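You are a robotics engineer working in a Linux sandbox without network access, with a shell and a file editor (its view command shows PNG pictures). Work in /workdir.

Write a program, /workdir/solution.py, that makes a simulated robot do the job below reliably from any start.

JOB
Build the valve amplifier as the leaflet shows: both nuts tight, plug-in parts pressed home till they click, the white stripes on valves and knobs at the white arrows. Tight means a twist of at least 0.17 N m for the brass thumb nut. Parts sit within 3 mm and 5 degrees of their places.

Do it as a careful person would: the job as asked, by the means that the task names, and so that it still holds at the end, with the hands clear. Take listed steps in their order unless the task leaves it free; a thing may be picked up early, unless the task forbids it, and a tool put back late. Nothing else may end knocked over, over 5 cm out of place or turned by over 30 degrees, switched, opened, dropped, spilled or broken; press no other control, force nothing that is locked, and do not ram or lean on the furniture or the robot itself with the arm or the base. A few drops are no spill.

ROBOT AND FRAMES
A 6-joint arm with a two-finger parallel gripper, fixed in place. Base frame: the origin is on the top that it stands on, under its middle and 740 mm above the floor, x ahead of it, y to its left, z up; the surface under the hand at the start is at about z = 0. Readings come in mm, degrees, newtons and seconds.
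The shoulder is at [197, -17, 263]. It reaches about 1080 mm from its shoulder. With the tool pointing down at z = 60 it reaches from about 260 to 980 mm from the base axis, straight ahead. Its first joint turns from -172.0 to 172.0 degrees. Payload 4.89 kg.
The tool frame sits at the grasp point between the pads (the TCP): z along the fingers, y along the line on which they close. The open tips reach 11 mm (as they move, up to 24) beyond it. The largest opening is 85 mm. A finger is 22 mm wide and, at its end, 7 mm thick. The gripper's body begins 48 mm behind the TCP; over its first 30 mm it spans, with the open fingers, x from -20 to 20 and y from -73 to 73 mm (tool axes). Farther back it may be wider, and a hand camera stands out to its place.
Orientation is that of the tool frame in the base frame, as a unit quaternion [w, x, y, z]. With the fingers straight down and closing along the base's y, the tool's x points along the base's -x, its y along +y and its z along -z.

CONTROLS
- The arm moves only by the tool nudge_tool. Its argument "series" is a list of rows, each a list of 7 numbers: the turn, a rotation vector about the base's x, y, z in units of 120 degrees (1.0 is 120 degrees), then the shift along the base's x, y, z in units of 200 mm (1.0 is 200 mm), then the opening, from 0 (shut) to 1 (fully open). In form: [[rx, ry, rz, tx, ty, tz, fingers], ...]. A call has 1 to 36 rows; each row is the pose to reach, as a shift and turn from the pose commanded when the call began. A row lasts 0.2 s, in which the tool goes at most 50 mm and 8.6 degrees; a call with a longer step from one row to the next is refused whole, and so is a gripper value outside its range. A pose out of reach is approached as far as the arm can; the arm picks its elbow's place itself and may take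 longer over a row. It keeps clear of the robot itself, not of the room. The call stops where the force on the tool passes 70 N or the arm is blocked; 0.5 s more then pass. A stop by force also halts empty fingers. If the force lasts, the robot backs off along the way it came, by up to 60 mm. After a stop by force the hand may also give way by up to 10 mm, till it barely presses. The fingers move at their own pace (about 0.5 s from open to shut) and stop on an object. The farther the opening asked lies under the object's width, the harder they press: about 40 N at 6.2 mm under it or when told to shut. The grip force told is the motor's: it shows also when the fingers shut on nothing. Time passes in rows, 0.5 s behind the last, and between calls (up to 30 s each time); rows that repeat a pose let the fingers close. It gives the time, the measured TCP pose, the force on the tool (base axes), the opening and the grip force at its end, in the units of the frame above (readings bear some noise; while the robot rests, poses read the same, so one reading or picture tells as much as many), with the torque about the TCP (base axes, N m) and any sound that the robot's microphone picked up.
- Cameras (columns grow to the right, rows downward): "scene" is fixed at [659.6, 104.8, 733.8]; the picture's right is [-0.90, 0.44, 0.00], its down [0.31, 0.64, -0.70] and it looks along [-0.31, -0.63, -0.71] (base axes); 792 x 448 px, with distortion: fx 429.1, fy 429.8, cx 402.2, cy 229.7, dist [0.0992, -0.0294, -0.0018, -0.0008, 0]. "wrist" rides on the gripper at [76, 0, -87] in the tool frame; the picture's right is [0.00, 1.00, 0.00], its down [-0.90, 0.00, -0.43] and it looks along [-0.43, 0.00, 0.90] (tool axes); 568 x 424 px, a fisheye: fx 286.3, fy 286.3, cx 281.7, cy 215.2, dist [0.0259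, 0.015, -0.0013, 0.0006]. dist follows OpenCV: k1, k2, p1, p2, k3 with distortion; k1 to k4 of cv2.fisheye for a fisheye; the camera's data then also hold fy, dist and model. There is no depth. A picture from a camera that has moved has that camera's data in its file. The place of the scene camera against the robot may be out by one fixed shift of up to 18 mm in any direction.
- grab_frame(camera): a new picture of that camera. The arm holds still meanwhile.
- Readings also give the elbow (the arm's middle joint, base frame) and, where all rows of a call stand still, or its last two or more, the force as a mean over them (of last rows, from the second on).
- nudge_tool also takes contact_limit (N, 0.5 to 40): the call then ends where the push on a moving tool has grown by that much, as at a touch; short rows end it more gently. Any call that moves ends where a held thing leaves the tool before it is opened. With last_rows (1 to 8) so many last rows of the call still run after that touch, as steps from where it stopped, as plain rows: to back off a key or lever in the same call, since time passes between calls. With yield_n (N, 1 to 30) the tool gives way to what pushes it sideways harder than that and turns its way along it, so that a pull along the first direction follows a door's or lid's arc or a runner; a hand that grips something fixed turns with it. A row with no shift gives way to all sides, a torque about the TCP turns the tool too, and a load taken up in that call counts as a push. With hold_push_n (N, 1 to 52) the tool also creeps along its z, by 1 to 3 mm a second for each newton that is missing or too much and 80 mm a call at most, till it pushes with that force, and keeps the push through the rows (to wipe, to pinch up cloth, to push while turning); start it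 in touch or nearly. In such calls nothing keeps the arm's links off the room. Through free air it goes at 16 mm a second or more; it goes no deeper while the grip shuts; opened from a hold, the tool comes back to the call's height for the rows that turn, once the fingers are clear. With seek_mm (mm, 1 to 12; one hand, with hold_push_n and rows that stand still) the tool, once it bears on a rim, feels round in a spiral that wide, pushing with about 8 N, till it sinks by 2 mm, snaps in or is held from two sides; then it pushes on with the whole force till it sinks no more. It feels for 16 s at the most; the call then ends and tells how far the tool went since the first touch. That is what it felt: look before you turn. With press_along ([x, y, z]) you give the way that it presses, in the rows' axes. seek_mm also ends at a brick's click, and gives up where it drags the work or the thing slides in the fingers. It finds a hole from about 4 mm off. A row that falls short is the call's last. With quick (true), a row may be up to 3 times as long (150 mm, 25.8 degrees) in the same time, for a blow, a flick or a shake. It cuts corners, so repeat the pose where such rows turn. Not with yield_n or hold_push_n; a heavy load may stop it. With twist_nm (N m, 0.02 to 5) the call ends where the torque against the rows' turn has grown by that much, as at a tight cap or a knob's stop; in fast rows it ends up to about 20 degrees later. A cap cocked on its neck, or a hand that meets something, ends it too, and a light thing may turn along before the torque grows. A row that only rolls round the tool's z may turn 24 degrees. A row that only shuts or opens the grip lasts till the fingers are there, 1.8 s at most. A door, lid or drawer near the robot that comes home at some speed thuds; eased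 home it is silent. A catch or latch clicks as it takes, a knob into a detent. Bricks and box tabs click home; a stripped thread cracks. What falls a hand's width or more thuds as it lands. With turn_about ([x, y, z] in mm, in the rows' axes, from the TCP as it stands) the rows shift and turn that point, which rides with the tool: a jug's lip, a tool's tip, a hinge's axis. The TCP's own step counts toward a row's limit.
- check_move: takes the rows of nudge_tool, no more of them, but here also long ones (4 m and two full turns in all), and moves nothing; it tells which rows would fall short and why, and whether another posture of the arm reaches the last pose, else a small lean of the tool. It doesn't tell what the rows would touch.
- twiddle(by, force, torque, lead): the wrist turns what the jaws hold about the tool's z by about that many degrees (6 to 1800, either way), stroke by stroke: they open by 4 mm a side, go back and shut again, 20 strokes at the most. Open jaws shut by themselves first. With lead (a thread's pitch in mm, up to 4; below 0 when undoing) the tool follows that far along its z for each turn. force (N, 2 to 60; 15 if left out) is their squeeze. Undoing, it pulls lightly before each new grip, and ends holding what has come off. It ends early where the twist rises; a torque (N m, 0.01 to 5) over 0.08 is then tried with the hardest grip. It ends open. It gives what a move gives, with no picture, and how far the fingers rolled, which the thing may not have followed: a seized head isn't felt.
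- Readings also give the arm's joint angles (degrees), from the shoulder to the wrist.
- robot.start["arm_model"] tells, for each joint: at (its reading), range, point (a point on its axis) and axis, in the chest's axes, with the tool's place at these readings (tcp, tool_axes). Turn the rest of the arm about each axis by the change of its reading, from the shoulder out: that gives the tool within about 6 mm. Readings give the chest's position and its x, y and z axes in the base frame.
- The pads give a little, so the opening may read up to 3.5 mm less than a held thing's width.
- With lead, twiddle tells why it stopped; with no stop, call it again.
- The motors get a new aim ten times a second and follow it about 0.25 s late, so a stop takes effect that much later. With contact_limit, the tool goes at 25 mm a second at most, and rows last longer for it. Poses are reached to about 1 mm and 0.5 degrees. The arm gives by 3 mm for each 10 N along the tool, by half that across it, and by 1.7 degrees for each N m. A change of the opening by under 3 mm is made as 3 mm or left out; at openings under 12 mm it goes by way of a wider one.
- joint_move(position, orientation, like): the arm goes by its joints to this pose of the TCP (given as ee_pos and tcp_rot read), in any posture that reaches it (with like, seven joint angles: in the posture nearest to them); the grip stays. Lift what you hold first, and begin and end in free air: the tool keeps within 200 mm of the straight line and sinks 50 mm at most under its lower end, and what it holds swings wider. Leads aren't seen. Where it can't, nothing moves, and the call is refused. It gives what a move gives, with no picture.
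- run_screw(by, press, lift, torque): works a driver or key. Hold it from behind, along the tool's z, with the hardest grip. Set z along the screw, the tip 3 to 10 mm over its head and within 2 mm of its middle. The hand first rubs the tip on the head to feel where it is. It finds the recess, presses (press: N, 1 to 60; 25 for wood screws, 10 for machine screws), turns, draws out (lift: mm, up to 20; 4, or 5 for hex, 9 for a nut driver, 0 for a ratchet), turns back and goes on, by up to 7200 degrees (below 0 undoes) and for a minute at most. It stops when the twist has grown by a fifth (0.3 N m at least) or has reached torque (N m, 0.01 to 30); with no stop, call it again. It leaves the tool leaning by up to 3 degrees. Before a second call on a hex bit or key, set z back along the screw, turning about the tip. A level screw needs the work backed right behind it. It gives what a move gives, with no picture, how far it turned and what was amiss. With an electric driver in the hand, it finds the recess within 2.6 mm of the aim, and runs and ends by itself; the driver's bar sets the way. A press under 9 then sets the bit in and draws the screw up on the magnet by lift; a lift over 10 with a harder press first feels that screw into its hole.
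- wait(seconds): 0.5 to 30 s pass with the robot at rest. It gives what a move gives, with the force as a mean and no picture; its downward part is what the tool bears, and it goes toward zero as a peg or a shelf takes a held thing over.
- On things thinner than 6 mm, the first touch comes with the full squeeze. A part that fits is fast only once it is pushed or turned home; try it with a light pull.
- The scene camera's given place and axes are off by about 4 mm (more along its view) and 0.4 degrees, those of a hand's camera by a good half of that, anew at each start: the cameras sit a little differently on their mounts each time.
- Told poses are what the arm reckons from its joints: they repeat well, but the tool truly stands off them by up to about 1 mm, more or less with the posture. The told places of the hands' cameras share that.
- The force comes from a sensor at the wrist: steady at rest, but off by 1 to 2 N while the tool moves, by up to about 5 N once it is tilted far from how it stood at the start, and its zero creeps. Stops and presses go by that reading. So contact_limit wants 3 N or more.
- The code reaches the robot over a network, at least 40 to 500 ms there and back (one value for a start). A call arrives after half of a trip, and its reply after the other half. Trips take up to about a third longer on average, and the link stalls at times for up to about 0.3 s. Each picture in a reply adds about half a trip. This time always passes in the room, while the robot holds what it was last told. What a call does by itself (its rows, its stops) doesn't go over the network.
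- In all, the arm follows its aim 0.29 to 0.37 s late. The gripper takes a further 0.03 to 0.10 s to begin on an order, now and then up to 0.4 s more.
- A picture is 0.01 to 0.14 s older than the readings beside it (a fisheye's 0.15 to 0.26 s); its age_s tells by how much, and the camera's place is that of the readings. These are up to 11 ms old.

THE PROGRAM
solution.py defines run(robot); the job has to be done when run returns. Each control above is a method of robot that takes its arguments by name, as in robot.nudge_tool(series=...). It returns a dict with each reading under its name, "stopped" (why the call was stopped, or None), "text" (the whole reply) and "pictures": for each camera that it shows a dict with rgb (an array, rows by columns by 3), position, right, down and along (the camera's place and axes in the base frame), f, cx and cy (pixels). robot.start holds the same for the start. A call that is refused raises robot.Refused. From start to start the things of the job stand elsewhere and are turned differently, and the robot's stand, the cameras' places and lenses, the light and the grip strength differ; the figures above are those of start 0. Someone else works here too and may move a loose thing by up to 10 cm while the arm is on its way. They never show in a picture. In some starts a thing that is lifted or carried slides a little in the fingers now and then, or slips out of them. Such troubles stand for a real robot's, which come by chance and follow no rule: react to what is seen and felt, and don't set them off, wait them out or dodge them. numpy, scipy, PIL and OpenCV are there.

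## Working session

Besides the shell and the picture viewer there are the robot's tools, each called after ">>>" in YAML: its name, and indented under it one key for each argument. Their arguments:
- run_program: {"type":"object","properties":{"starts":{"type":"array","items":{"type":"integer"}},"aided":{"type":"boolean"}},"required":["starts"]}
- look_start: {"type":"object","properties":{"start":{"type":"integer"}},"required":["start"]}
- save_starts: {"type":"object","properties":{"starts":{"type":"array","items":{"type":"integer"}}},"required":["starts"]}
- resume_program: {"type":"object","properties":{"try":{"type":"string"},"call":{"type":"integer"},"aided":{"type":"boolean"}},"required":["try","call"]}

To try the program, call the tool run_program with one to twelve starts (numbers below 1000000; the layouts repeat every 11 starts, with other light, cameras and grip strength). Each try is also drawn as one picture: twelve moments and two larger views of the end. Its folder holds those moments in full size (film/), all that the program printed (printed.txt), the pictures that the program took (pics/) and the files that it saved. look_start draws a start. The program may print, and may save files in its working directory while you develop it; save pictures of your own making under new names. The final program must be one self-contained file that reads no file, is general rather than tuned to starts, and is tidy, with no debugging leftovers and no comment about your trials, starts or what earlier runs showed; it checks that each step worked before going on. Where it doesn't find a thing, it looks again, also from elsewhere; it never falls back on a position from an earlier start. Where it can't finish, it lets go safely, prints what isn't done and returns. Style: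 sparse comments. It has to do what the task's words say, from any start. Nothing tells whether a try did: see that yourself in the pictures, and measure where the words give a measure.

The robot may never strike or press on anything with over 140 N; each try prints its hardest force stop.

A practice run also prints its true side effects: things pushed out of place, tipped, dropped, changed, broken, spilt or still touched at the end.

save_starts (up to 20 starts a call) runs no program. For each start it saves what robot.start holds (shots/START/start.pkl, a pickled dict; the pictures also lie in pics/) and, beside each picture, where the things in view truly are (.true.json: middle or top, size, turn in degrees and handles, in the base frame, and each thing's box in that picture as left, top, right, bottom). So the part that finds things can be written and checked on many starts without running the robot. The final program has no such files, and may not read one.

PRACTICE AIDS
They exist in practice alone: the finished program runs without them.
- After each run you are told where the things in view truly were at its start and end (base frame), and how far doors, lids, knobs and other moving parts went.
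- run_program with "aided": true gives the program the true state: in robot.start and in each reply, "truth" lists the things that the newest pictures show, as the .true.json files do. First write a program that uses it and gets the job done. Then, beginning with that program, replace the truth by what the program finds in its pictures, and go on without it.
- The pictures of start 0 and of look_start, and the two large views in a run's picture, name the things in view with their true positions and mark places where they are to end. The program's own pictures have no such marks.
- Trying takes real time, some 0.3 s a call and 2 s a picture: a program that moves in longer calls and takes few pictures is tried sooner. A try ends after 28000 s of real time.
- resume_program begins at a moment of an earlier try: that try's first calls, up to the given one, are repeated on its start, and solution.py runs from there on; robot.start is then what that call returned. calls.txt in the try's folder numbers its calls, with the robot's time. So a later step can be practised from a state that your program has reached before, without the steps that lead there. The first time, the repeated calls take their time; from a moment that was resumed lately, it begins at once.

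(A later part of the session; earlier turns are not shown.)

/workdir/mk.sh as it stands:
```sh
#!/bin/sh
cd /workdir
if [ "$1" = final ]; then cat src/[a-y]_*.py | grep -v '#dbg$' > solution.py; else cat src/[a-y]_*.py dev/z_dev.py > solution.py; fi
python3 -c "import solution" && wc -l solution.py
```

>>> run_program:
  starts: [400,401,402,403,404,405,406,407,408,409,410]
  aided: true

```text
start 400: the program ran to its end; ended at 1012 s after 535 calls; force stops 0; side effects: none; picture: runs/035_start400/film.png
truly, at the start (base frame, mm): amplifier chassis middle [349.0, -532.0, 52.0], turned -162.0 degrees; ring transformer middle [199.0, -735.0, 14.0], turned -24.0 degrees; clamp plate middle [117.0, -826.0, 6.0], turned -93.0 degrees; ring transformer middle [43.0, -767.0, 14.0], turned -171.0 degrees; clamp plate middle [76.0, -941.0, 6.0], turned 28.0 degrees; red damper ring middle [40.0, -556.0, 6.0], turned 36.0 degrees; red damper ring middle [279.0, -355.0, 6.0], turned -102.0 degrees; brass thumb nut middle [344.0, -716.0, 7.0], turned 18.0 degrees; brass thumb nut middle [288.0, -733.0, 7.0], turned -178.0 degrees; power valve middle [60.0, -293.0, 46.0], turned 180.0 degrees; driver valve middle [205.0, -335.0, 42.0], turned 90.0 degrees; blue capacitor middle [335.0, -845.0, 23.0], turned 144.0 degrees; black knob middle [401.0, -244.0, 9.0], turned 159.0 degrees; power valve middle [137.0, -265.0, 52.0], turned 90.0 degrees; driver valve middle [205.0, -265.0, 42.0], turned 90.0 degrees; blue capacitor middle [191.0, -857.0, 23.0], turned -176.0 degrees
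truly, at the end (base frame, mm): amplifier chassis middle [349.0, -532.0, 52.0], turned -162.0 degrees; ring transformer middle [199.0, -735.0, 14.0], turned -24.0 degrees; clamp plate middle [116.0, -825.0, 6.0], turned -79.0 degrees; ring transformer middle [42.0, -768.0, 14.0], turned -165.0 degrees; clamp plate middle [76.0, -941.0, 6.0], turned 28.0 degrees; red damper ring middle [40.0, -556.0, 6.0], turned 43.0 degrees; red damper ring middle [279.0, -355.0, 6.0], turned -102.0 degrees; brass thumb nut middle [346.0, -716.0, 7.0], turned 3.0 degrees; brass thumb nut middle [288.0, -733.0, 7.0], turned -178.0 degrees; power valve middle [-31.0, -675.0, 46.0], turned 150.0 degrees; driver valve middle [206.0, -335.0, 42.0], turned 90.0 degrees; blue capacitor middle [335.0, -845.0, 23.0], turned 144.0 degrees; black knob middle [400.0, -244.0, 9.0], turned 162.0 degrees; power valve middle [137.0, -265.0, 52.0], turned 90.0 degrees; driver valve middle [205.0, -265.0, 42.0], turned 90.0 degrees; blue capacitor middle [369.0, -334.0, 23.0], turned 77.0 degrees

start 401: the program ran to its end; ended at 1242 s after 550 calls; force stops 0; side effects: none; picture: runs/035_start401/film.png
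truly, at the start (base frame, mm): amplifier chassis middle [299.0, -552.0, 52.0], turned 86.0 degrees; ring transformer middle [117.0, -907.0, 14.0], turned -146.0 degrees; clamp plate middle [304.0, -787.0, 6.0], turned 8.0 degrees; ring transformer middle [227.0, -979.0, 14.0], turned -13.0 degrees; clamp plate middle [223.0, -884.0, 6.0], turned -64.0 degrees; red damper ring middle [378.0, -793.0, 6.0], turned -53.0 degrees; red damper ring middle [127.0, -291.0, 6.0], turned -8.0 degrees; brass thumb nut middle [446.0, -796.0, 7.0], turned -96.0 degrees; brass thumb nut middle [303.0, -963.0, 7.0], turned -164.0 degrees; power valve middle [236.0, -335.0, 52.0], turned 90.0 degrees; driver valve middle [304.0, -334.0, 42.0], turned 90.0 degrees; blue capacitor middle [468.0, -616.0, 23.0], turned 139.0 degrees; black knob middle [474.0, -354.0, 9.0], turned 42.0 degrees; power valve middle [235.0, -265.0, 52.0], turned 90.0 degrees; driver valve middle [357.0, -294.0, 29.0], turned 21.0 degrees; blue capacitor middle [214.0, -817.0, 23.0], turned -106.0 degrees
truly, at the end (base frame, mm): amplifier chassis middle [299.0, -552.0, 52.0], turned 86.0 degrees; ring transformer middle [117.0, -907.0, 14.0], turned -146.0 degrees; clamp plate middle [305.0, -786.0, 6.0], turned 28.0 degrees; ring transformer middle [438.0, -232.0, 14.0], turned 36.0 degrees; clamp plate middle [223.0, -884.0, 6.0], turned -64.0 degrees; red damper ring middle [378.0, -792.0, 6.0], turned -49.0 degrees; red damper ring middle [127.0, -291.0, 6.0], turned -8.0 degrees; brass thumb nut middle [445.0, -795.0, 7.0], turned -94.0 degrees; brass thumb nut middle [303.0, -963.0, 7.0], turned -164.0 degrees; power valve middle [236.0, -335.0, 52.0], turned 90.0 degrees; driver valve middle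 [304.0, -335.0, 42.0], turned 90.0 degrees; blue capacitor middle [495.0, -613.0, 23.0], turned -105.0 degrees; black knob middle [474.0, -353.0, 9.0], turned 37.0 degrees; power valve middle [235.0, -264.0, 52.0], turned 89.0 degrees; driver valve middle [357.0, -294.0, 29.0], turned 21.0 degrees; blue capacitor middle [214.0, -817.0, 23.0], turned -106.0 degrees

start 402: the program ran to its end; ended at 1255 s after 598 calls; force stops 0; side effects: none; picture: runs/035_start402/film.png
truly, at the start (base frame, mm): amplifier chassis middle [243.0, -557.0, 52.0], turned 91.0 degrees; ring transformer middle [218.0, -786.0, 14.0], turned 160.0 degrees; clamp plate middle [98.0, -947.0, 6.0], turned -151.0 degrees; ring transformer middle [123.0, -770.0, 14.0], turned 138.0 degrees; clamp plate middle [457.0, -892.0, 6.0], turned 69.0 degrees; red damper ring middle [318.0, -117.0, 6.0], turned 139.0 degrees; red damper ring middle [199.0, -130.0, 6.0], turned 91.0 degrees; brass thumb nut middle [499.0, -711.0, 7.0], turned 38.0 degrees; brass thumb nut middle [317.0, -860.0, 7.0], turned 39.0 degrees; power valve middle [145.0, -341.0, 52.0], turned 85.0 degrees; driver valve middle [278.0, -323.0, 10.0], turned 92.0 degrees; blue capacitor middle [382.0, -606.0, 23.0], turned 24.0 degrees; black knob middle [359.0, -307.0, 9.0], turned 118.0 degrees; power valve middle [151.0, -272.0, 52.0], turned 85.0 degrees; driver valve middle [218.0, -277.0, 42.0], turned 85.0 degrees; blue capacitor middle [205.0, -924.0, 23.0], turned -153.0 degrees
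truly, at the end (base frame, mm): amplifier chassis middle [243.0, -557.0, 52.0], turned 91.0 degrees; ring transformer middle [218.0, -786.0, 14.0], turned 160.0 degrees; clamp plate middle [98.0, -947.0, 6.0], turned -151.0 degrees; ring transformer middle [90.0, -784.0, 14.0], turned 140.0 degrees; clamp plate middle [441.0, -397.0, 6.0], turned 67.0 degrees; red damper ring middle [62.0, -459.0, 6.0], turned -41.0 degrees; red damper ring middle [199.0, -130.0, 6.0], turned 91.0 degrees; brass thumb nut middle [499.0, -711.0, 7.0], turned 10.0 degrees; brass thumb nut middle [317.0, -860.0, 7.0], turned 39.0 degrees; power valve middle [145.0, -342.0, 52.0], turned 86.0 degrees; driver valve middle [278.0, -323.0, 10.0], turned 92.0 degrees; blue capacitor middle [441.0, -618.0, 23.0], turned 93.0 degrees; black knob middle [358.0, -308.0, 9.0], turned 118.0 degrees; power valve middle [150.0, -272.0, 52.0], turned 86.0 degrees; driver valve middle [218.0, -278.0, 42.0], turned 105.0 degrees; blue capacitor middle [205.0, -924.0, 23.0], turned -153.0 degrees

start 403: the program ran to its end; ended at 1934 s after 752 calls; force stops 0; side effects: none; picture: runs/035_start403/film.png
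truly, at the start (base frame, mm): amplifier chassis middle [627.0, 142.0, 52.0], turned 124.0 degrees; ring transformer middle [331.0, 151.0, 14.0], turned -92.0 degrees; clamp plate middle [341.0, -25.0, 6.0], turned -138.0 degrees; ring transformer middle [470.0, -106.0, 14.0], turned -99.0 degrees; clamp plate middle [381.0, -197.0, 6.0], turned -131.0 degrees; red damper ring middle [492.0, 331.0, 6.0], turned -169.0 degrees; red damper ring middle [979.0, 216.0, 6.0], turned 19.0 degrees; brass thumb nut middle [472.0, -10.0, 7.0], turned -21.0 degrees; brass thumb nut middle [380.0, 40.0, 7.0], turned -83.0 degrees; power valve middle [637.0, 374.0, 52.0], turned 45.0 degrees; driver valve middle [685.0, 326.0, 42.0], turned 45.0 degrees; blue capacitor middle [384.0, -89.0, 23.0], turned 48.0 degrees; black knob middle [871.0, 280.0, 9.0], turned 45.0 degrees; power valve middle [687.0, 423.0, 52.0], turned 45.0 degrees; driver valve middle [736.0, 319.0, 29.0], turned 35.0 degrees; blue capacitor middle [478.0, 52.0, 23.0], turned -143.0 degrees
truly, at the end (base frame, mm): amplifier chassis middle [627.0, 142.0, 52.0], turned 124.0 degrees; ring transformer middle [337.0, 160.0, 14.0], turned -102.0 degrees; clamp plate middle [341.0, -25.0, 6.0], turned -138.0 degrees; ring transformer middle [470.0, -106.0, 14.0], turned -99.0 degrees; clamp plate middle [381.0, -197.0, 6.0], turned -131.0 degrees; red damper ring middle [492.0, 331.0, 6.0], turned -169.0 degrees; red damper ring middle [979.0, 216.0, 6.0], turned 19.0 degrees; brass thumb nut middle [472.0, -10.0, 7.0], turned -21.0 degrees; brass thumb nut middle [380.0, 40.0, 7.0], turned -83.0 degrees; power valve middle [637.0, 374.0, 52.0], turned 45.0 degrees; driver valve middle [685.0, 326.0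, 42.0], turned 45.0 degrees; blue capacitor middle [384.0, -89.0, 23.0], turned 48.0 degrees; black knob middle [871.0, 280.0, 9.0], turned 45.0 degrees; power valve middle [687.0, 423.0, 52.0], turned 45.0 degrees; driver valve middle [736.0, 319.0, 29.0], turned 35.0 degrees; blue capacitor middle [478.0, 52.0, 23.0], turned -143.0 degrees

start 404: the program ran to its end; ended at 1276 s after 588 calls; force stops 0; side effects: none; picture: runs/035_start404/film.png
truly, at the start (base frame, mm): amplifier chassis middle [411.0, -522.0, 52.0], turned 176.0 degrees; ring transformer middle [174.0, -725.0, 14.0], turned -34.0 degrees; clamp plate middle [155.0, -534.0, 6.0], turned 180.0 degrees; ring transformer middle [510.0, -752.0, 14.0], turned -177.0 degrees; clamp plate middle [306.0, -734.0, 6.0], turned 143.0 degrees; red damper ring middle [502.0, -257.0, 6.0], turned 80.0 degrees; red damper ring middle [372.0, -353.0, 6.0], turned -48.0 degrees; brass thumb nut middle [342.0, -667.0, 7.0], turned 52.0 degrees; brass thumb nut middle [422.0, -718.0, 7.0], turned 176.0 degrees; power valve middle [71.0, -258.0, 15.0], turned 95.0 degrees; driver valve middle [340.0, -377.0, 29.0], turned -152.0 degrees; blue capacitor middle [199.0, -972.0, 23.0], turned -159.0 degrees; black knob middle [410.0, -246.0, 9.0], turned 114.0 degrees; power valve middle [181.0, -202.0, 52.0], turned 85.0 degrees; driver valve middle [249.0, -208.0, 42.0], turned 85.0 degrees; blue capacitor middle [312.0, -863.0, 23.0], turned 158.0 degrees
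truly, at the end (base frame, mm): amplifier chassis middle [411.0, -521.0, 52.0], turned 176.0 degrees; ring transformer middle [174.0, -725.0, 14.0], turned -34.0 degrees; clamp plate middle [155.0, -534.0, 6.0], turned 180.0 degrees; ring transformer middle [510.0, -752.0, 14.0], turned -177.0 degrees; clamp plate middle [306.0, -734.0, 6.0], turned 143.0 degrees; red damper ring middle [502.0, -257.0, 6.0], turned 80.0 degrees; red damper ring middle [372.0, -353.0, 6.0], turned -48.0 degrees; brass thumb nut middle [459.0, -691.0, 7.0], turned -138.0 degrees; brass thumb nut middle [422.0, -721.0, 7.0], turned 171.0 degrees; power valve middle [138.0, -217.0, 28.0], turned -19.0 degrees; driver valve middle [340.0, -377.0, 29.0], turned -143.0 degrees; blue capacitor middle [199.0, -972.0, 23.0], turned -159.0 degrees; black knob middle [409.0, -245.0, 9.0], turned 110.0 degrees; power valve middle [469.0, -144.0, 46.0], turned 69.0 degrees; driver valve middle [249.0, -208.0, 42.0], turned 85.0 degrees; blue capacitor middle [470.0, -343.0, 23.0], turned 111.0 degrees
Trying again: no power valve in sight.

start 405: the program ran to its end; ended at 911 s after 484 calls; force stops 0; side effects: none; picture: runs/035_start405/film.png
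truly, at the start (base frame, mm): amplifier chassis middle [425.0, -501.0, 52.0], turned 5.0 degrees; ring transformer middle [295.0, -905.0, 14.0], turned -171.0 degrees; clamp plate middle [369.0, -707.0, 6.0], turned -14.0 degrees; ring transformer middle [222.0, -710.0, 14.0], turned -150.0 degrees; clamp plate middle [211.0, -613.0, 6.0], turned 129.0 degrees; red damper ring middle [417.0, -166.0, 6.0], turned -135.0 degrees; red damper ring middle [434.0, -331.0, 6.0], turned 21.0 degrees; brass thumb nut middle [341.0, -821.0, 7.0], turned 132.0 degrees; brass thumb nut middle [506.0, -803.0, 7.0], turned -125.0 degrees; power valve middle [164.0, -389.0, 46.0], turned 22.0 degrees; driver valve middle [367.0, -330.0, 29.0], turned -112.0 degrees; blue capacitor middle [307.0, -668.0, 23.0], turned -66.0 degrees; black knob middle [489.0, -300.0, 9.0], turned 47.0 degrees; power valve middle [265.0, -270.0, 52.0], turned 88.0 degrees; driver valve middle [393.0, -250.0, 10.0], turned -93.0 degrees; blue capacitor middle [425.0, -816.0, 23.0], turned -167.0 degrees
truly, at the end (base frame, mm): amplifier chassis middle [425.0, -501.0, 52.0], turned 5.0 degrees; ring transformer middle [295.0, -905.0, 14.0], turned -171.0 degrees; clamp plate middle [369.0, -707.0, 6.0], turned -14.0 degrees; ring transformer middle [226.0, -716.0, 14.0], turned -155.0 degrees; clamp plate middle [211.0, -612.0, 6.0], turned 152.0 degrees; red damper ring middle [417.0, -166.0, 6.0], turned -135.0 degrees; red damper ring middle [435.0, -330.0, 6.0], turned 17.0 degrees; brass thumb nut middle [341.0, -821.0, 7.0], turned 139.0 degrees; brass thumb nut middle [506.0, -803.0, 7.0], turned -125.0 degrees; power valve middle [164.0, -387.0, 46.0], turned 21.0 degrees; driver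 valve middle [367.0, -329.0, 29.0], turned -99.0 degrees; blue capacitor middle [484.0, -700.0, 23.0], turned 170.0 degrees; black knob middle [489.0, -300.0, 9.0], turned 47.0 degrees; power valve middle [265.0, -270.0, 52.0], turned 88.0 degrees; driver valve middle [393.0, -250.0, 10.0], turned -93.0 degrees; blue capacitor middle [425.0, -816.0, 23.0], turned -167.0 degrees

start 406: the program ran to its end; ended at 1325 s after 581 calls; force stops 0; side effects: none; picture: runs/035_start406/film.png
truly, at the start (base frame, mm): amplifier chassis middle [284.0, -520.0, 52.0], turned -176.0 degrees; ring transformer middle [393.0, -699.0, 14.0], turned -1.0 degrees; clamp plate middle [231.0, -861.0, 6.0], turned 122.0 degrees; ring transformer middle [183.0, -694.0, 14.0], turned 106.0 degrees; clamp plate middle [210.0, -970.0, 6.0], turned 13.0 degrees; red damper ring middle [430.0, -214.0, 6.0], turned 178.0 degrees; red damper ring middle [381.0, -293.0, 6.0], turned -107.0 degrees; brass thumb nut middle [517.0, -680.0, 7.0], turned -73.0 degrees; brass thumb nut middle [426.0, -901.0, 7.0], turned 34.0 degrees; power valve middle [215.0, -395.0, 37.0], turned 42.0 degrees; driver valve middle [304.0, -334.0, 42.0], turned 90.0 degrees; blue capacitor middle [269.0, -697.0, 23.0], turned 134.0 degrees; black knob middle [453.0, -356.0, 9.0], turned 109.0 degrees; power valve middle [101.0, -359.0, 46.0], turned -77.0 degrees; driver valve middle [303.0, -264.0, 42.0], turned 90.0 degrees; blue capacitor middle [491.0, -744.0, 23.0], turned -80.0 degrees
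truly, at the end (base frame, mm): amplifier chassis middle [284.0, -520.0, 52.0], turned -176.0 degrees; ring transformer middle [392.0, -698.0, 14.0], turned 21.0 degrees; clamp plate middle [267.0, -805.0, 6.0], turned -25.0 degrees; ring transformer middle [183.0, -694.0, 14.0], turned 106.0 degrees; clamp plate middle [210.0, -970.0, 6.0], turned 13.0 degrees; red damper ring middle [430.0, -214.0, 6.0], turned 178.0 degrees; red damper ring middle [381.0, -293.0, 6.0], turned -102.0 degrees; brass thumb nut middle [517.0, -680.0, 7.0], turned -73.0 degrees; brass thumb nut middle [544.0, -442.0, 7.0], turned 45.0 degrees; power valve middle [215.0, -395.0, 37.0], turned 40.0 degrees; driver valve middle [304.0, -334.0, 42.0], turned 90.0 degrees; blue capacitor middle [269.0, -697.0, 23.0], turned 134.0 degrees; black knob middle [453.0, -359.0, 9.0], turned 108.0 degrees; power valve middle [524.0, -101.0, 46.0], turned 142.0 degrees; driver valve middle [126.0, -821.0, 29.0], turned 53.0 degrees; blue capacitor middle [491.0, -744.0, 23.0], turned -80.0 degrees

start 407: the program ran to its end; ended at 1023 s after 514 calls; force stops 0; side effects: none; picture: runs/035_start407/film.png
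truly, at the start (base frame, mm): amplifier chassis middle [371.0, -625.0, 52.0], turned -177.0 degrees; ring transformer middle [190.0, -965.0, 14.0], turned -25.0 degrees; clamp plate middle [140.0, -522.0, 6.0], turned -172.0 degrees; ring transformer middle [89.0, -858.0, 14.0], turned -10.0 degrees; clamp plate middle [112.0, -644.0, 6.0], turned -136.0 degrees; red damper ring middle [493.0, -166.0, 6.0], turned -84.0 degrees; red damper ring middle [221.0, -481.0, 6.0], turned 99.0 degrees; brass thumb nut middle [429.0, -784.0, 7.0], turned -50.0 degrees; brass thumb nut middle [238.0, -785.0, 7.0], turned -158.0 degrees; power valve middle [297.0, -472.0, 46.0], turned 20.0 degrees; driver valve middle [255.0, -374.0, 29.0], turned 103.0 degrees; blue capacitor middle [367.0, -868.0, 23.0], turned -78.0 degrees; black knob middle [351.0, -237.0, 9.0], turned 80.0 degrees; power valve middle [209.0, -422.0, 46.0], turned -73.0 degrees; driver valve middle [255.0, -265.0, 42.0], turned 90.0 degrees; blue capacitor middle [219.0, -876.0, 23.0], turned -107.0 degrees
truly, at the end (base frame, mm): amplifier chassis middle [371.0, -625.0, 52.0], turned -177.0 degrees; ring transformer middle [190.0, -965.0, 14.0], turned -25.0 degrees; clamp plate middle [132.0, -516.0, 6.0], turned -171.0 degrees; ring transformer middle [89.0, -857.0, 14.0], turned -6.0 degrees; clamp plate middle [112.0, -644.0, 6.0], turned -136.0 degrees; red damper ring middle [493.0, -166.0, 6.0], turned -84.0 degrees; red damper ring middle [222.0, -480.0, 6.0], turned 92.0 degrees; brass thumb nut middle [429.0, -784.0, 7.0], turned -50.0 degrees; brass thumb nut middle [52.0, -747.0, 7.0], turned 60.0 degrees; power valve middle [296.0, -473.0, 46.0], turned 20.0 degrees; driver valve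 middle [255.0, -373.0, 29.0], turned 112.0 degrees; blue capacitor middle [433.0, -389.0, 23.0], turned 40.0 degrees; black knob middle [412.0, -266.0, 9.0], turned 46.0 degrees; power valve middle [209.0, -422.0, 46.0], turned -73.0 degrees; driver valve middle [255.0, -265.0, 42.0], turned 90.0 degrees; blue capacitor middle [219.0, -876.0, 23.0], turned -107.0 degrees

start 408: the program ran to its end; ended at 1091 s after 574 calls; force stops 0; side effects: none; picture: runs/035_start408/film.png
truly, at the start (base frame, mm): amplifier chassis middle [285.0, -550.0, 52.0], turned 90.0 degrees; ring transformer middle [562.0, -703.0, 14.0], turned 51.0 degrees; clamp plate middle [506.0, -573.0, 6.0], turned 48.0 degrees; ring transformer middle [308.0, -912.0, 14.0], turned 147.0 degrees; clamp plate middle [225.0, -905.0, 6.0], turned 90.0 degrees; red damper ring middle [439.0, -263.0, 6.0], turned 149.0 degrees; red damper ring middle [365.0, -157.0, 6.0], turned -92.0 degrees; brass thumb nut middle [413.0, -630.0, 7.0], turned -6.0 degrees; brass thumb nut middle [372.0, -840.0, 7.0], turned 49.0 degrees; power valve middle [132.0, -257.0, 46.0], turned -15.0 degrees; driver valve middle [307.0, -327.0, 42.0], turned 89.0 degrees; blue capacitor middle [457.0, -752.0, 23.0], turned 161.0 degrees; black knob middle [543.0, -297.0, 9.0], turned -134.0 degrees; power valve middle [240.0, -257.0, 52.0], turned 89.0 degrees; driver valve middle [348.0, -254.0, 29.0], turned 29.0 degrees; blue capacitor middle [168.0, -785.0, 23.0], turned -125.0 degrees
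truly, at the end (base frame, mm): amplifier chassis middle [285.0, -550.0, 52.0], turned 90.0 degrees; ring transformer middle [527.0, -734.0, 14.0], turned 56.0 degrees; clamp plate middle [506.0, -573.0, 6.0], turned 48.0 degrees; ring transformer middle [308.0, -912.0, 14.0], turned 147.0 degrees; clamp plate middle [225.0, -905.0, 6.0], turned 90.0 degrees; red damper ring middle [439.0, -264.0, 6.0], turned 147.0 degrees; red damper ring middle [365.0, -157.0, 6.0], turned -92.0 degrees; brass thumb nut middle [413.0, -630.0, 7.0], turned -6.0 degrees; brass thumb nut middle [372.0, -840.0, 7.0], turned 49.0 degrees; power valve middle [132.0, -257.0, 46.0], turned -15.0 degrees; driver valve middle [307.0, -327.0, 42.0], turned 89.0 degrees; blue capacitor middle [457.0, -752.0, 23.0], turned 161.0 degrees; black knob middle [543.0, -297.0, 9.0], turned -134.0 degrees; power valve middle [240.0, -257.0, 52.0], turned 89.0 degrees; driver valve middle [348.0, -254.0, 29.0], turned 29.0 degrees; blue capacitor middle [168.0, -785.0, 23.0], turned -125.0 degrees
Trying again: no way to take the rectifier.
Trying again: no way to take the rectifier.
Trying again: no way to take the rectifier.
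Trying again: no way to take the rectifier.
Trying again: no way to take the rectifier.
Trying again: no rectifier in sight.

start 409: the program ran to its end; ended at 1352 s after 602 calls; force stops 0; side effects: none; picture: runs/035_start409/film.png
truly, at the start (base frame, mm): amplifier chassis middle [548.0, 317.0, 52.0], turned 176.0 degrees; ring transformer middle [938.0, 165.0, 14.0], turned 171.0 degrees; clamp plate middle [453.0, 478.0, 6.0], turned -9.0 degrees; ring transformer middle [572.0, 149.0, 14.0], turned -79.0 degrees; clamp plate middle [1051.0, 278.0, 6.0], turned -148.0 degrees; red damper ring middle [441.0, 125.0, 6.0], turned 144.0 degrees; red damper ring middle [359.0, 517.0, 6.0], turned -161.0 degrees; brass thumb nut middle [693.0, 483.0, 7.0], turned 163.0 degrees; brass thumb nut middle [834.0, 318.0, 7.0], turned 155.0 degrees; power valve middle [334.0, 268.0, 52.0], turned 178.0 degrees; driver valve middle [337.0, 396.0, 10.0], turned 179.0 degrees; blue capacitor middle [891.0, 332.0, 23.0], turned 84.0 degrees; black knob middle [137.0, 360.0, 9.0], turned -81.0 degrees; power valve middle [347.0, 117.0, 46.0], turned 78.0 degrees; driver valve middle [266.0, 338.0, 42.0], turned 178.0 degrees; blue capacitor middle [684.0, 164.0, 23.0], turned 113.0 degrees
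truly, at the end (base frame, mm): amplifier chassis middle [548.0, 317.0, 52.0], turned 176.0 degrees; ring transformer middle [938.0, 165.0, 14.0], turned 171.0 degrees; clamp plate middle [453.0, 479.0, 6.0], turned 11.0 degrees; ring transformer middle [572.0, 149.0, 14.0], turned -81.0 degrees; clamp plate middle [1051.0, 278.0, 6.0], turned -148.0 degrees; red damper ring middle [441.0, 125.0, 6.0], turned 144.0 degrees; red damper ring middle [359.0, 516.0, 6.0], turned -166.0 degrees; brass thumb nut middle [692.0, 483.0, 7.0], turned 168.0 degrees; brass thumb nut middle [834.0, 318.0, 7.0], turned 155.0 degrees; power valve middle [788.0, 77.0, 46.0], turned 137.0 degrees; driver valve middle [337.0, 396.0, 10.0], turned 179.0 degrees; blue capacitor middle [891.0, 332.0, 23.0], turned 84.0 degrees; black knob middle [137.0, 360.0, 9.0], turned -81.0 degrees; power valve middle [347.0, 117.0, 46.0], turned 78.0 degrees; driver valve middle [267.0, 339.0, 42.0], turned -174.0 degrees; blue capacitor middle [749.0, -64.0, 23.0], turned -100.0 degrees

start 410: the program ran to its end; ended at 1108 s after 576 calls; force stops 0; side effects: amp nut1 on the floor; picture: runs/035_start410/film.png
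truly, at the start (base frame, mm): amplifier chassis middle [302.0, -440.0, 52.0], turned -4.0 degrees; ring transformer middle [286.0, -991.0, 14.0], turned -159.0 degrees; clamp plate middle [200.0, -595.0, 6.0], turned -110.0 degrees; ring transformer middle [-22.0, -824.0, 14.0], turned -17.0 degrees; clamp plate middle [123.0, -768.0, 6.0], turned 157.0 degrees; red damper ring middle [57.0, -495.0, 6.0], turned 116.0 degrees; red damper ring middle [302.0, -217.0, 6.0], turned -170.0 degrees; brass thumb nut middle [293.0, -579.0, 7.0], turned 68.0 degrees; brass thumb nut middle [322.0, -635.0, 7.0], turned -67.0 degrees; power valve middle [1.0, -274.0, 15.0], turned -174.0 degrees; driver valve middle [243.0, -249.0, 29.0], turned -173.0 degrees; blue capacitor middle [276.0, -695.0, 23.0], turned 167.0 degrees; black knob middle [455.0, -244.0, 9.0], turned 133.0 degrees; power valve middle [126.0, -266.0, 35.0], turned 175.0 degrees; driver valve middle [205.0, -215.0, 42.0], turned 90.0 degrees; blue capacitor middle [51.0, -626.0, 23.0], turned -128.0 degrees
truly, at the end (base frame, mm): amplifier chassis middle [302.0, -440.0, 52.0], turned -4.0 degrees; ring transformer middle [286.0, -991.0, 14.0], turned -159.0 degrees; clamp plate middle [199.0, -595.0, 6.0], turned -107.0 degrees; ring transformer middle [-25.0, -828.0, 14.0], turned -9.0 degrees; clamp plate middle [123.0, -768.0, 6.0], turned 157.0 degrees; red damper ring middle [57.0, -495.0, 6.0], turned 108.0 degrees; red damper ring middle [302.0, -217.0, 6.0], turned -170.0 degrees; brass thumb nut middle [293.0, -579.0, 7.0], turned 68.0 degrees; brass thumb nut middle [885.0, -625.0, -728.0], turned -91.0 degrees; power valve middle [1.0, -274.0, 15.0], turned -174.0 degrees; driver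 valve middle [243.0, -249.0, 29.0], turned -173.0 degrees; blue capacitor middle [276.0, -695.0, 23.0], turned 167.0 degrees; black knob middle [455.0, -243.0, 9.0], turned 132.0 degrees; power valve middle [382.0, -757.0, 46.0], turned -179.0 degrees; driver valve middle [205.0, -215.0, 42.0], turned 90.0 degrees; blue capacitor middle [51.0, -626.0, 23.0], turned -128.0 degrees
Trying again: no thumb nut in sight.
```

```bash
cd /workdir && ./mk.sh final; for r in runs/035_*; do echo "$r: $(grep -h '=== OK' $r/log.txt | sed 's/.*OK //' | tr '\n' ',')"; grep -hE "=== FAILED|SETBACK|Traceback|Error| draw|touch|pushed|mess: [^d]" $r/log.txt | cut -c1-220; done
```

```text
2030 solution.py
runs/035_start400: thumb nut 32,knob 33,clamp plate 32,damper ring 31,ring transformer 32,rectifier 83,fuse carrier 83,power valve 71,capacitor 61,driver valve 32,
runs/035_start401: power valve 25,rectifier 123,fuse carrier 56,power valve 36,capacitor 56,driver valve 31,thumb nut 32,knob 31,clamp plate 30,damper ring 33,ring transformer 54,
136s #53 mess: the fingers met something
runs/035_start402: capacitor 58,driver valve 35,thumb nut 31,knob 32,clamp plate 54,damper ring 57,ring transformer 32,rectifier 197,fuse carrier 58,
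727s #361 mess: the rectifier slipped out
runs/035_start403: ring transformer 34,
1930s #751 === FAILED rectifier the rectifier could not be fitted []
runs/035_start404: power valve 144,capacitor 79,driver valve 29,thumb nut 32,knob 33,
235s #91 pushed 38.19
250s #99 draw 42.10 [88.37 22.   -2.76 34.77  0.   29.4 ] 0 0 [-18.12 -67.61   0.  ]
271s #107 touch [ 0.1 -0.3 -3.2] stopped in row 5: the force on the tool changed by as much as was asked; the commanded pose now lies on the row's line, as far along as the tool got
275s #108 drawn [ -6.6 -25.5 -14.6] 0.00
292s #117 draw 36.52 [88.03  0.    0.   32.9   0.   25.  ] 0 0 [ -0. -70.   0.]
314s #125 touch [ 0.1 -0.6 -3.5] stopped in row 5: the force on the tool changed by as much as was asked; the commanded pose now lies on the row's line, as far along as the tool got
318s #126 drawn [  0.2 -26.4  -4. ] 0.00
909s #414 SETBACK no power valve in sight | None [529.8 -43.2 344.6]
909s #414 === FAILED power valve the power valve could not be fitted [('power valve', [138.0, -217.0, 28.0], 115), ('power valve', [469.0, -144.0, 46.0], 0)]
runs/035_start405: fuse carrier 55,power valve 41,capacitor 54,driver valve 32,thumb nut 32,knob 32,clamp plate 32,damper ring 33,ring transformer 33,rectifier 97,
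runs/035_start406: power valve 93,driver valve 179,thumb nut 80,knob 32,clamp plate 58,damper ring 32,ring transformer 32,rectifier 32,
265s #100 mess: the arm fell short (stopped in row 12: the force on the tool changed by as much as was asked; the commanded pose now lies on the row's line, as far along as the tool got)
runs/035_start407: power valve 34,capacitor 55,driver valve 32,thumb nut 81,knob 58,clamp plate 32,damper ring 33,ring transformer 34,rectifier 31,fuse carrier 80,
runs/035_start408: damper ring 32,ring transformer 30,
943s #476 SETBACK no way to take the rectifier | None [-106.2 -784.   244.5]
953s #484 SETBACK no way to take the rectifier | None [-106.  -784.1  245.1]
964s #492 SETBACK no way to take the rectifier | None [-104.3 -784.5  248. ]
971s #498 SETBACK no way to take the rectifier | None [ -87.3 -848.7  141.8]
979s #504 SETBACK no way to take the rectifier | None [-106.9 -784.   244.7]
1084s #573 SETBACK no rectifier in sight | None [ 522.4 -129.2  345.2]
1084s #573 === FAILED rectifier the rectifier could not be fitted []
runs/035_start409: power valve 224,capacitor 76,driver valve 32,thumb nut 35,knob 32,clamp plate 32,damper ring 33,ring transformer 32,rectifier 62,
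256s #99 pushed 40.44
278s #109 draw 46.56 [-92.76   0.     0.    32.12   0.    25.  ] 0 0 [-67.61 -18.12   0.  ]
296s #118 touch [ 0.2  0.  -0.3] stopped in row 3: the force on the tool changed by as much as was asked; the commanded pose now lies on the row's line, as far along as the tool got
300s #119 drawn [-23.6  -6.7  -0.6] 0.00
316s #128 draw 40.04 [-92.69   0.     0.    32.3    0.    25.  ] 0 0 [-70.   0.   0.]
338s #136 touch [-0.1  0.  -1.2] stopped in row 3: the force on the tool changed by as much as was asked; the commanded pose now lies on the row's line, as far along as the tool got
342s #137 drawn [-25.    0.3  -1.3] 0.00
358s #146 draw 39.08 [-92.91   0.     0.    32.16   0.    25.  ] 0 0 [-70.   0.   0.]
383s #156 touch [-0.1  0.1 -2.6] stopped in row 4: the force on the tool changed by as much as was asked; the commanded pose now lies on the row's line, as far along as the tool got
387s #157 drawn [-25.    0.5  -2.7] 0.00
405s #167 draw 37.01 [-93.53   0.     0.    32.74   0.    25.  ] 0 0 [-67.61 -18.12   0.  ]
430s #177 touch [-0.1 -0.3 -2.3] stopped in row 4: the force on the tool changed by as much as was asked; the commanded pose now lies on the row's line, as far along as the tool got
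434s #178 drawn [-24.9  -6.6  -2.3] 0.00
450s #187 draw 36.56 [-93.09   0.     0.    32.61   0.    25.  ] 0 0 [-67.61 -18.12   0.  ]
475s #197 touch [ 0.  -0.2 -3.6] stopped in row 4: the force on the tool changed by as much as was asked; the commanded pose now lies on the row's line, as far along as the tool got
479s #198 drawn [-23.8  -6.6  -3.2] 0.00
runs/035_start410: power valve 115,knob 33,clamp plate 33,damper ring 30,ring transformer 33,rectifier 84,
177s #78 pushed 42.20
189s #86 draw 37.05 [-2.99  0.    0.   32.16  0.   25.  ] 0 0 [-60.62  35.     0.  ]
213s #96 touch [ 0.3 -0.1 -1.2] stopped in row 3: the force on the tool changed by as much as was asked; the commanded pose now lies on the row's line, as far along as the tool got
217s #97 drawn [-22.3  12.2  -0.9] 0.00
233s #121 draw 30.06 [-2.51  0.    0.   32.46  0.   25.  ] 0 0 [-67.61  18.12   0.  ]
268s #131 touch [ 0.  -0.2 -2.4] stopped in row 4: the force on the tool changed by as much as was asked; the commanded pose now lies on the row's line, as far along as the tool got
272s #132 drawn [-24.4   5.2  -3. ] 0.00
672s #362 SETBACK no thumb nut in sight | None [ 122.1 -438.   344.6]
672s #362 === FAILED thumb nut the thumb nut could not be fitted [('brass thumb nut', [293.0, -579.0, 7.0], 0), ('brass thumb nut', [885.0, -625.0, -728.0], 90)]
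```

```bash
cd /workdir && grep -vE "rival|busy|shown|stock" runs/035_start403/log.txt | sed -n '/TRIAL rectifier/,$p' | cut -c1-190 | head -90
```

```text
192s #77 === TRIAL rectifier drop
203s #81 study <recti [695.3 607.1  15.6] s4.8 ax[ 0.8  -0.61 -0.02]> [4.8, 4.4]
209s #83 study <recti [695.3 607.   15.6] s5.1 ax[ 0.8  -0.6  -0.01]> [4.9, 4.4, 5.2]
209s #83 plan False 5.86 [ 15.   -52.     1.    42.     0.     5.66] 13 [565.95 541.26   0.  ] [ 23.96  71.01  44.4  106.12  49.77  52.59] [ 33.07  55.15 109.7  216.25  80.63  -7.41]
220s #87 near <recti [694.4 607.8  15.6] s5.1 ax[ 0.8  -0.6  -0.01]> [-0.89  0.87  0.  ] 4.17 0.71
232s #93 grip 29.90 [-0.4 -0.1  0.1] [ 0.86 -0.06  0.46] 35.70
238s #96 HEARD thud
238s #96 mess: dropped
256s #105 hunt [698.  603.3 185.8] <recti [673.4 625.9  15.5] s5.0 ax[ 0.82 -0.57 -0.02]>
263s #109 study <recti [673.5 625.8  14.9] s4.9 ax[ 0.81 -0.58 -0.01]> [5.0, 4.4]
269s #111 study <recti [673.5 625.6  15.4] s5.1 ax[ 0.82 -0.58 -0.02]> [5.0, 4.4, 5.0]
269s #111 plan False 6.20 [ 15.   -52.     1.    42.     0.     5.77] 13 [565.95 541.26   0.  ] [ 25.63  70.82  45.   106.03  49.23  52.33] [ 33.07  55.15 109.7  216.25  80.63  -7.41]
280s #115 near <recti [672.6 626.9  15.4] s5.1 ax[ 0.82 -0.58 -0.02]> [-0.92  1.25  0.  ] 4.04 0.63
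292s #121 grip 30.90 [-0.5 -0.5  0.2] [-0.25 -0.19  0.21] 36.00
308s #126 hold <recti [566.4 541.5  70. ] s5.1> change [0.45 0.17 0.  ] None
312s #127 set down -1.11 [ 1.2 -0.7  1.5]
326s #134 study <recti [567.3 541.8  52.2] s4.4> [4.4, 4.0]
326s #134 stripe None
337s #137 study <recti [567.1 541.9  52.2] s4.3> [4.5, 4.1, 3.6]
337s #137 stripe None
340s #139 study <recti [566.9 542.1  52.3] s4.2> [4.5, 4.1, 3.7, 3.7]
340s #139 stripe None
349s #142 study <recti [567.  542.   52.3] s4.4> [4.4, 4.2, 3.7, 3.7, 4.6]
349s #142 stripe None
354s #144 study <recti [567.3 541.9  52.3] s4.4> [4.4, 4.0, 3.6, 3.6, 4.6, 4.3]
354s #144 stripe None
354s #144 plan False 1.89 [210.     0.    -3.    45.     0.     1.85] 13 [565.95 541.26   0.  ] [ 36.52  48.58  77.92 126.35  90.16   6.52] [ 36.49  48.36  78.41 126.78  90.     6.49]
363s #148 near <recti [567.2 542.   52.3] s4.4> [-0.07  0.1   0.  ] 3.82 0.52
376s #154 grip 30.30 [0.  0.1 0. ] [-0.02  0.61 -0.07] 35.70
388s #159 hold <recti [565.7 541.4  69.9] s4.4> change [-0.06  0.01  0.  ] None
392s #160 set down -0.00 [-0.1 -0.6  0.3]
405s #167 study <recti [565.6 540.6  52.2] s4.2> [4.3, 3.7]
405s #167 stripe None
416s #170 study <recti [566.  540.5  52.2] s4.1> [4.2, 3.5, 3.8]
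416s #170 stripe None
423s #172 study <recti [565.9 540.6  52.2] s4.2> [4.2, 3.6, 3.9, 4.1]
423s #172 stripe None
428s #174 study <recti [565.7 540.6  52.2] s4.2> [4.3, 3.6, 3.9, 4.2, 3.7]
428s #174 stripe None
438s #177 study <recti [565.8 540.5  52.2] s4.2> [4.2, 3.6, 3.9, 4.2, 3.7, 4.2]
438s #177 stripe None
438s #177 plan False 1.88 [210.     0.    -3.    45.     0.     1.83] 13 [565.95 541.26   0.  ] [ 36.45  48.29  78.56 126.85  90.     6.45] [ 36.49  48.36  78.41 126.78  90.     6.49]
448s #181 near <recti [565.7 540.2  52.2] s4.2> [-0.08 -0.33  0.  ] 3.78 0.51
461s #187 grip 29.90 [-0.3  0.1  0. ] [ 0.38 -0.2  -0.67] 35.60
472s #192 hold <recti [566.  541.1  70.3] s4.2 ax[-0.    0.01  1.  ]> change [ 0.   -0.13  0.  ] None
477s #193 set down -0.10 [-0.4 -0.3  1.1]
490s #200 study <recti [566.4 540.7  52.2] s4.2> [4.3, 3.7]
490s #200 stripe None
501s #203 study <recti [566.6 540.6  52.2] s4.1> [4.3, 3.6, 3.8]
501s #203 stripe None
508s #205 study <recti [566.5 540.7  52.2] s4.3> [4.3, 3.7, 3.8, 4.3]
508s #205 stripe None
513s #207 study <recti [566.3 540.7  52.2] s4.2> [4.3, 3.7, 3.9, 4.3, 3.7]
513s #207 stripe None
524s #210 study <recti [566.4 540.7  52.2] s4.3> [4.3, 3.6, 3.9, 4.3, 3.7, 4.3]
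524s #210 stripe None
524s #210 plan False 1.88 [210.     0.    -3.    45.     0.     1.83] 13 [565.95 541.26   0.  ] [ 36.43  48.35  78.44 126.79  90.     6.43] [ 36.49  48.36  78.41 126.78  90.     6.49]
534s #214 near <recti [566.8 540.6  52.2] s4.3> [ 0.34 -0.08  0.  ] 3.52 0.45
543s #218 grip 29.90 [-0.1 -0.5  2.9] [0.23 0.31 0.53] 35.20
555s #223 hold <recti [565.9 541.5  70.2] s4.3> change [-0.12 -0.16  0.  ] None
559s #224 set down 0.50 [-0.1 -0.4  0.8]
573s #231 study <recti [565.  541.1  52.2] s4.2> [4.1, 3.8]
573s #231 stripe None
584s #234 study <recti [565.8 541.   52.2] s4.1> [4.1, 3.7, 3.8]
584s #234 stripe None
590s #236 study <recti [565.7 541.   52.2] s4.2> [4.2, 3.7, 3.8, 4.4]
590s #236 stripe None
596s #238 study <recti [565.7 541.1  52.2] s4.2> [4.2, 3.7, 3.8, 4.3, 3.6]
596s #238 stripe None
606s #241 study <recti [565.8 541.   52.2] s4.2> [4.1, 3.7, 3.8, 4.4, 3.6, 4.1]
606s #241 stripe None
606s #241 plan False 1.88 [210.     0.    -3.    45.     0.     1.83] 13 [565.95 541.26   0.  ] [ 36.48  48.33  78.48 126.81  90.     6.48] [ 36.49  48.36  78.41 126.78  90.     6.49]
616s #245 near <recti [565.9 541.   52.2] s4.2> [ 0.09 -0.07  0.  ] 3.68 0.48
629s #251 grip 29.90 [ 0.6 -0.9  0.6] [ 0.93 -0.17 -0.47] 35.60
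640s #256 hold <recti [566.1 541.2  70. ] s4.2> change [ 0.   -0.04  0.  ] None
644s #257 set down -0.10 [ 0.1 -1.   1.5]
658s #264 study <recti [565.1 540.9  52.2] s4.2> [4.3, 3.8]
658s #264 stripe None
669s #267 study <recti [565.6 540.7  52.2] s4.1> [4.2, 3.7, 3.9]
669s #267 stripe None
676s #269 study <recti [565.5 540.8  52.2] s4.3> [4.3, 3.7, 3.9, 4.3]
676s #269 stripe None
681s #271 study <recti [565.1 540.8  52.2] s4.3> [4.4, 3.7, 3.8, 4.4, 3.7]
681s #271 stripe None
692s #274 study <recti [565.4 540.7  52.2] s4.3> [4.3, 3.7, 3.9, 4.2, 3.7, 4.3]
692s #274 stripe None
692s #274 plan False 1.88 [210.     0.    -3.    45.     0.     1.83] 13 [565.95 541.26   0.  ] [ 36.47  48.28  78.59 126.87  90.     6.47] [ 36.49  48.36  78.41 126.78  90.     6.49]
702s #278 near <recti [565.4 540.7  52.2] s4.3> [-0.02  0.04  0.  ] 3.76 0.48
714s #284 grip 29.90 [ 0.5 -0.4  2.1] [0.49 0.1  0.73] 36.10
726s #289 hold <recti [566.3 541.3  69.6] s4.3> change [ 0.1  -0.02 -0.  ] None
```

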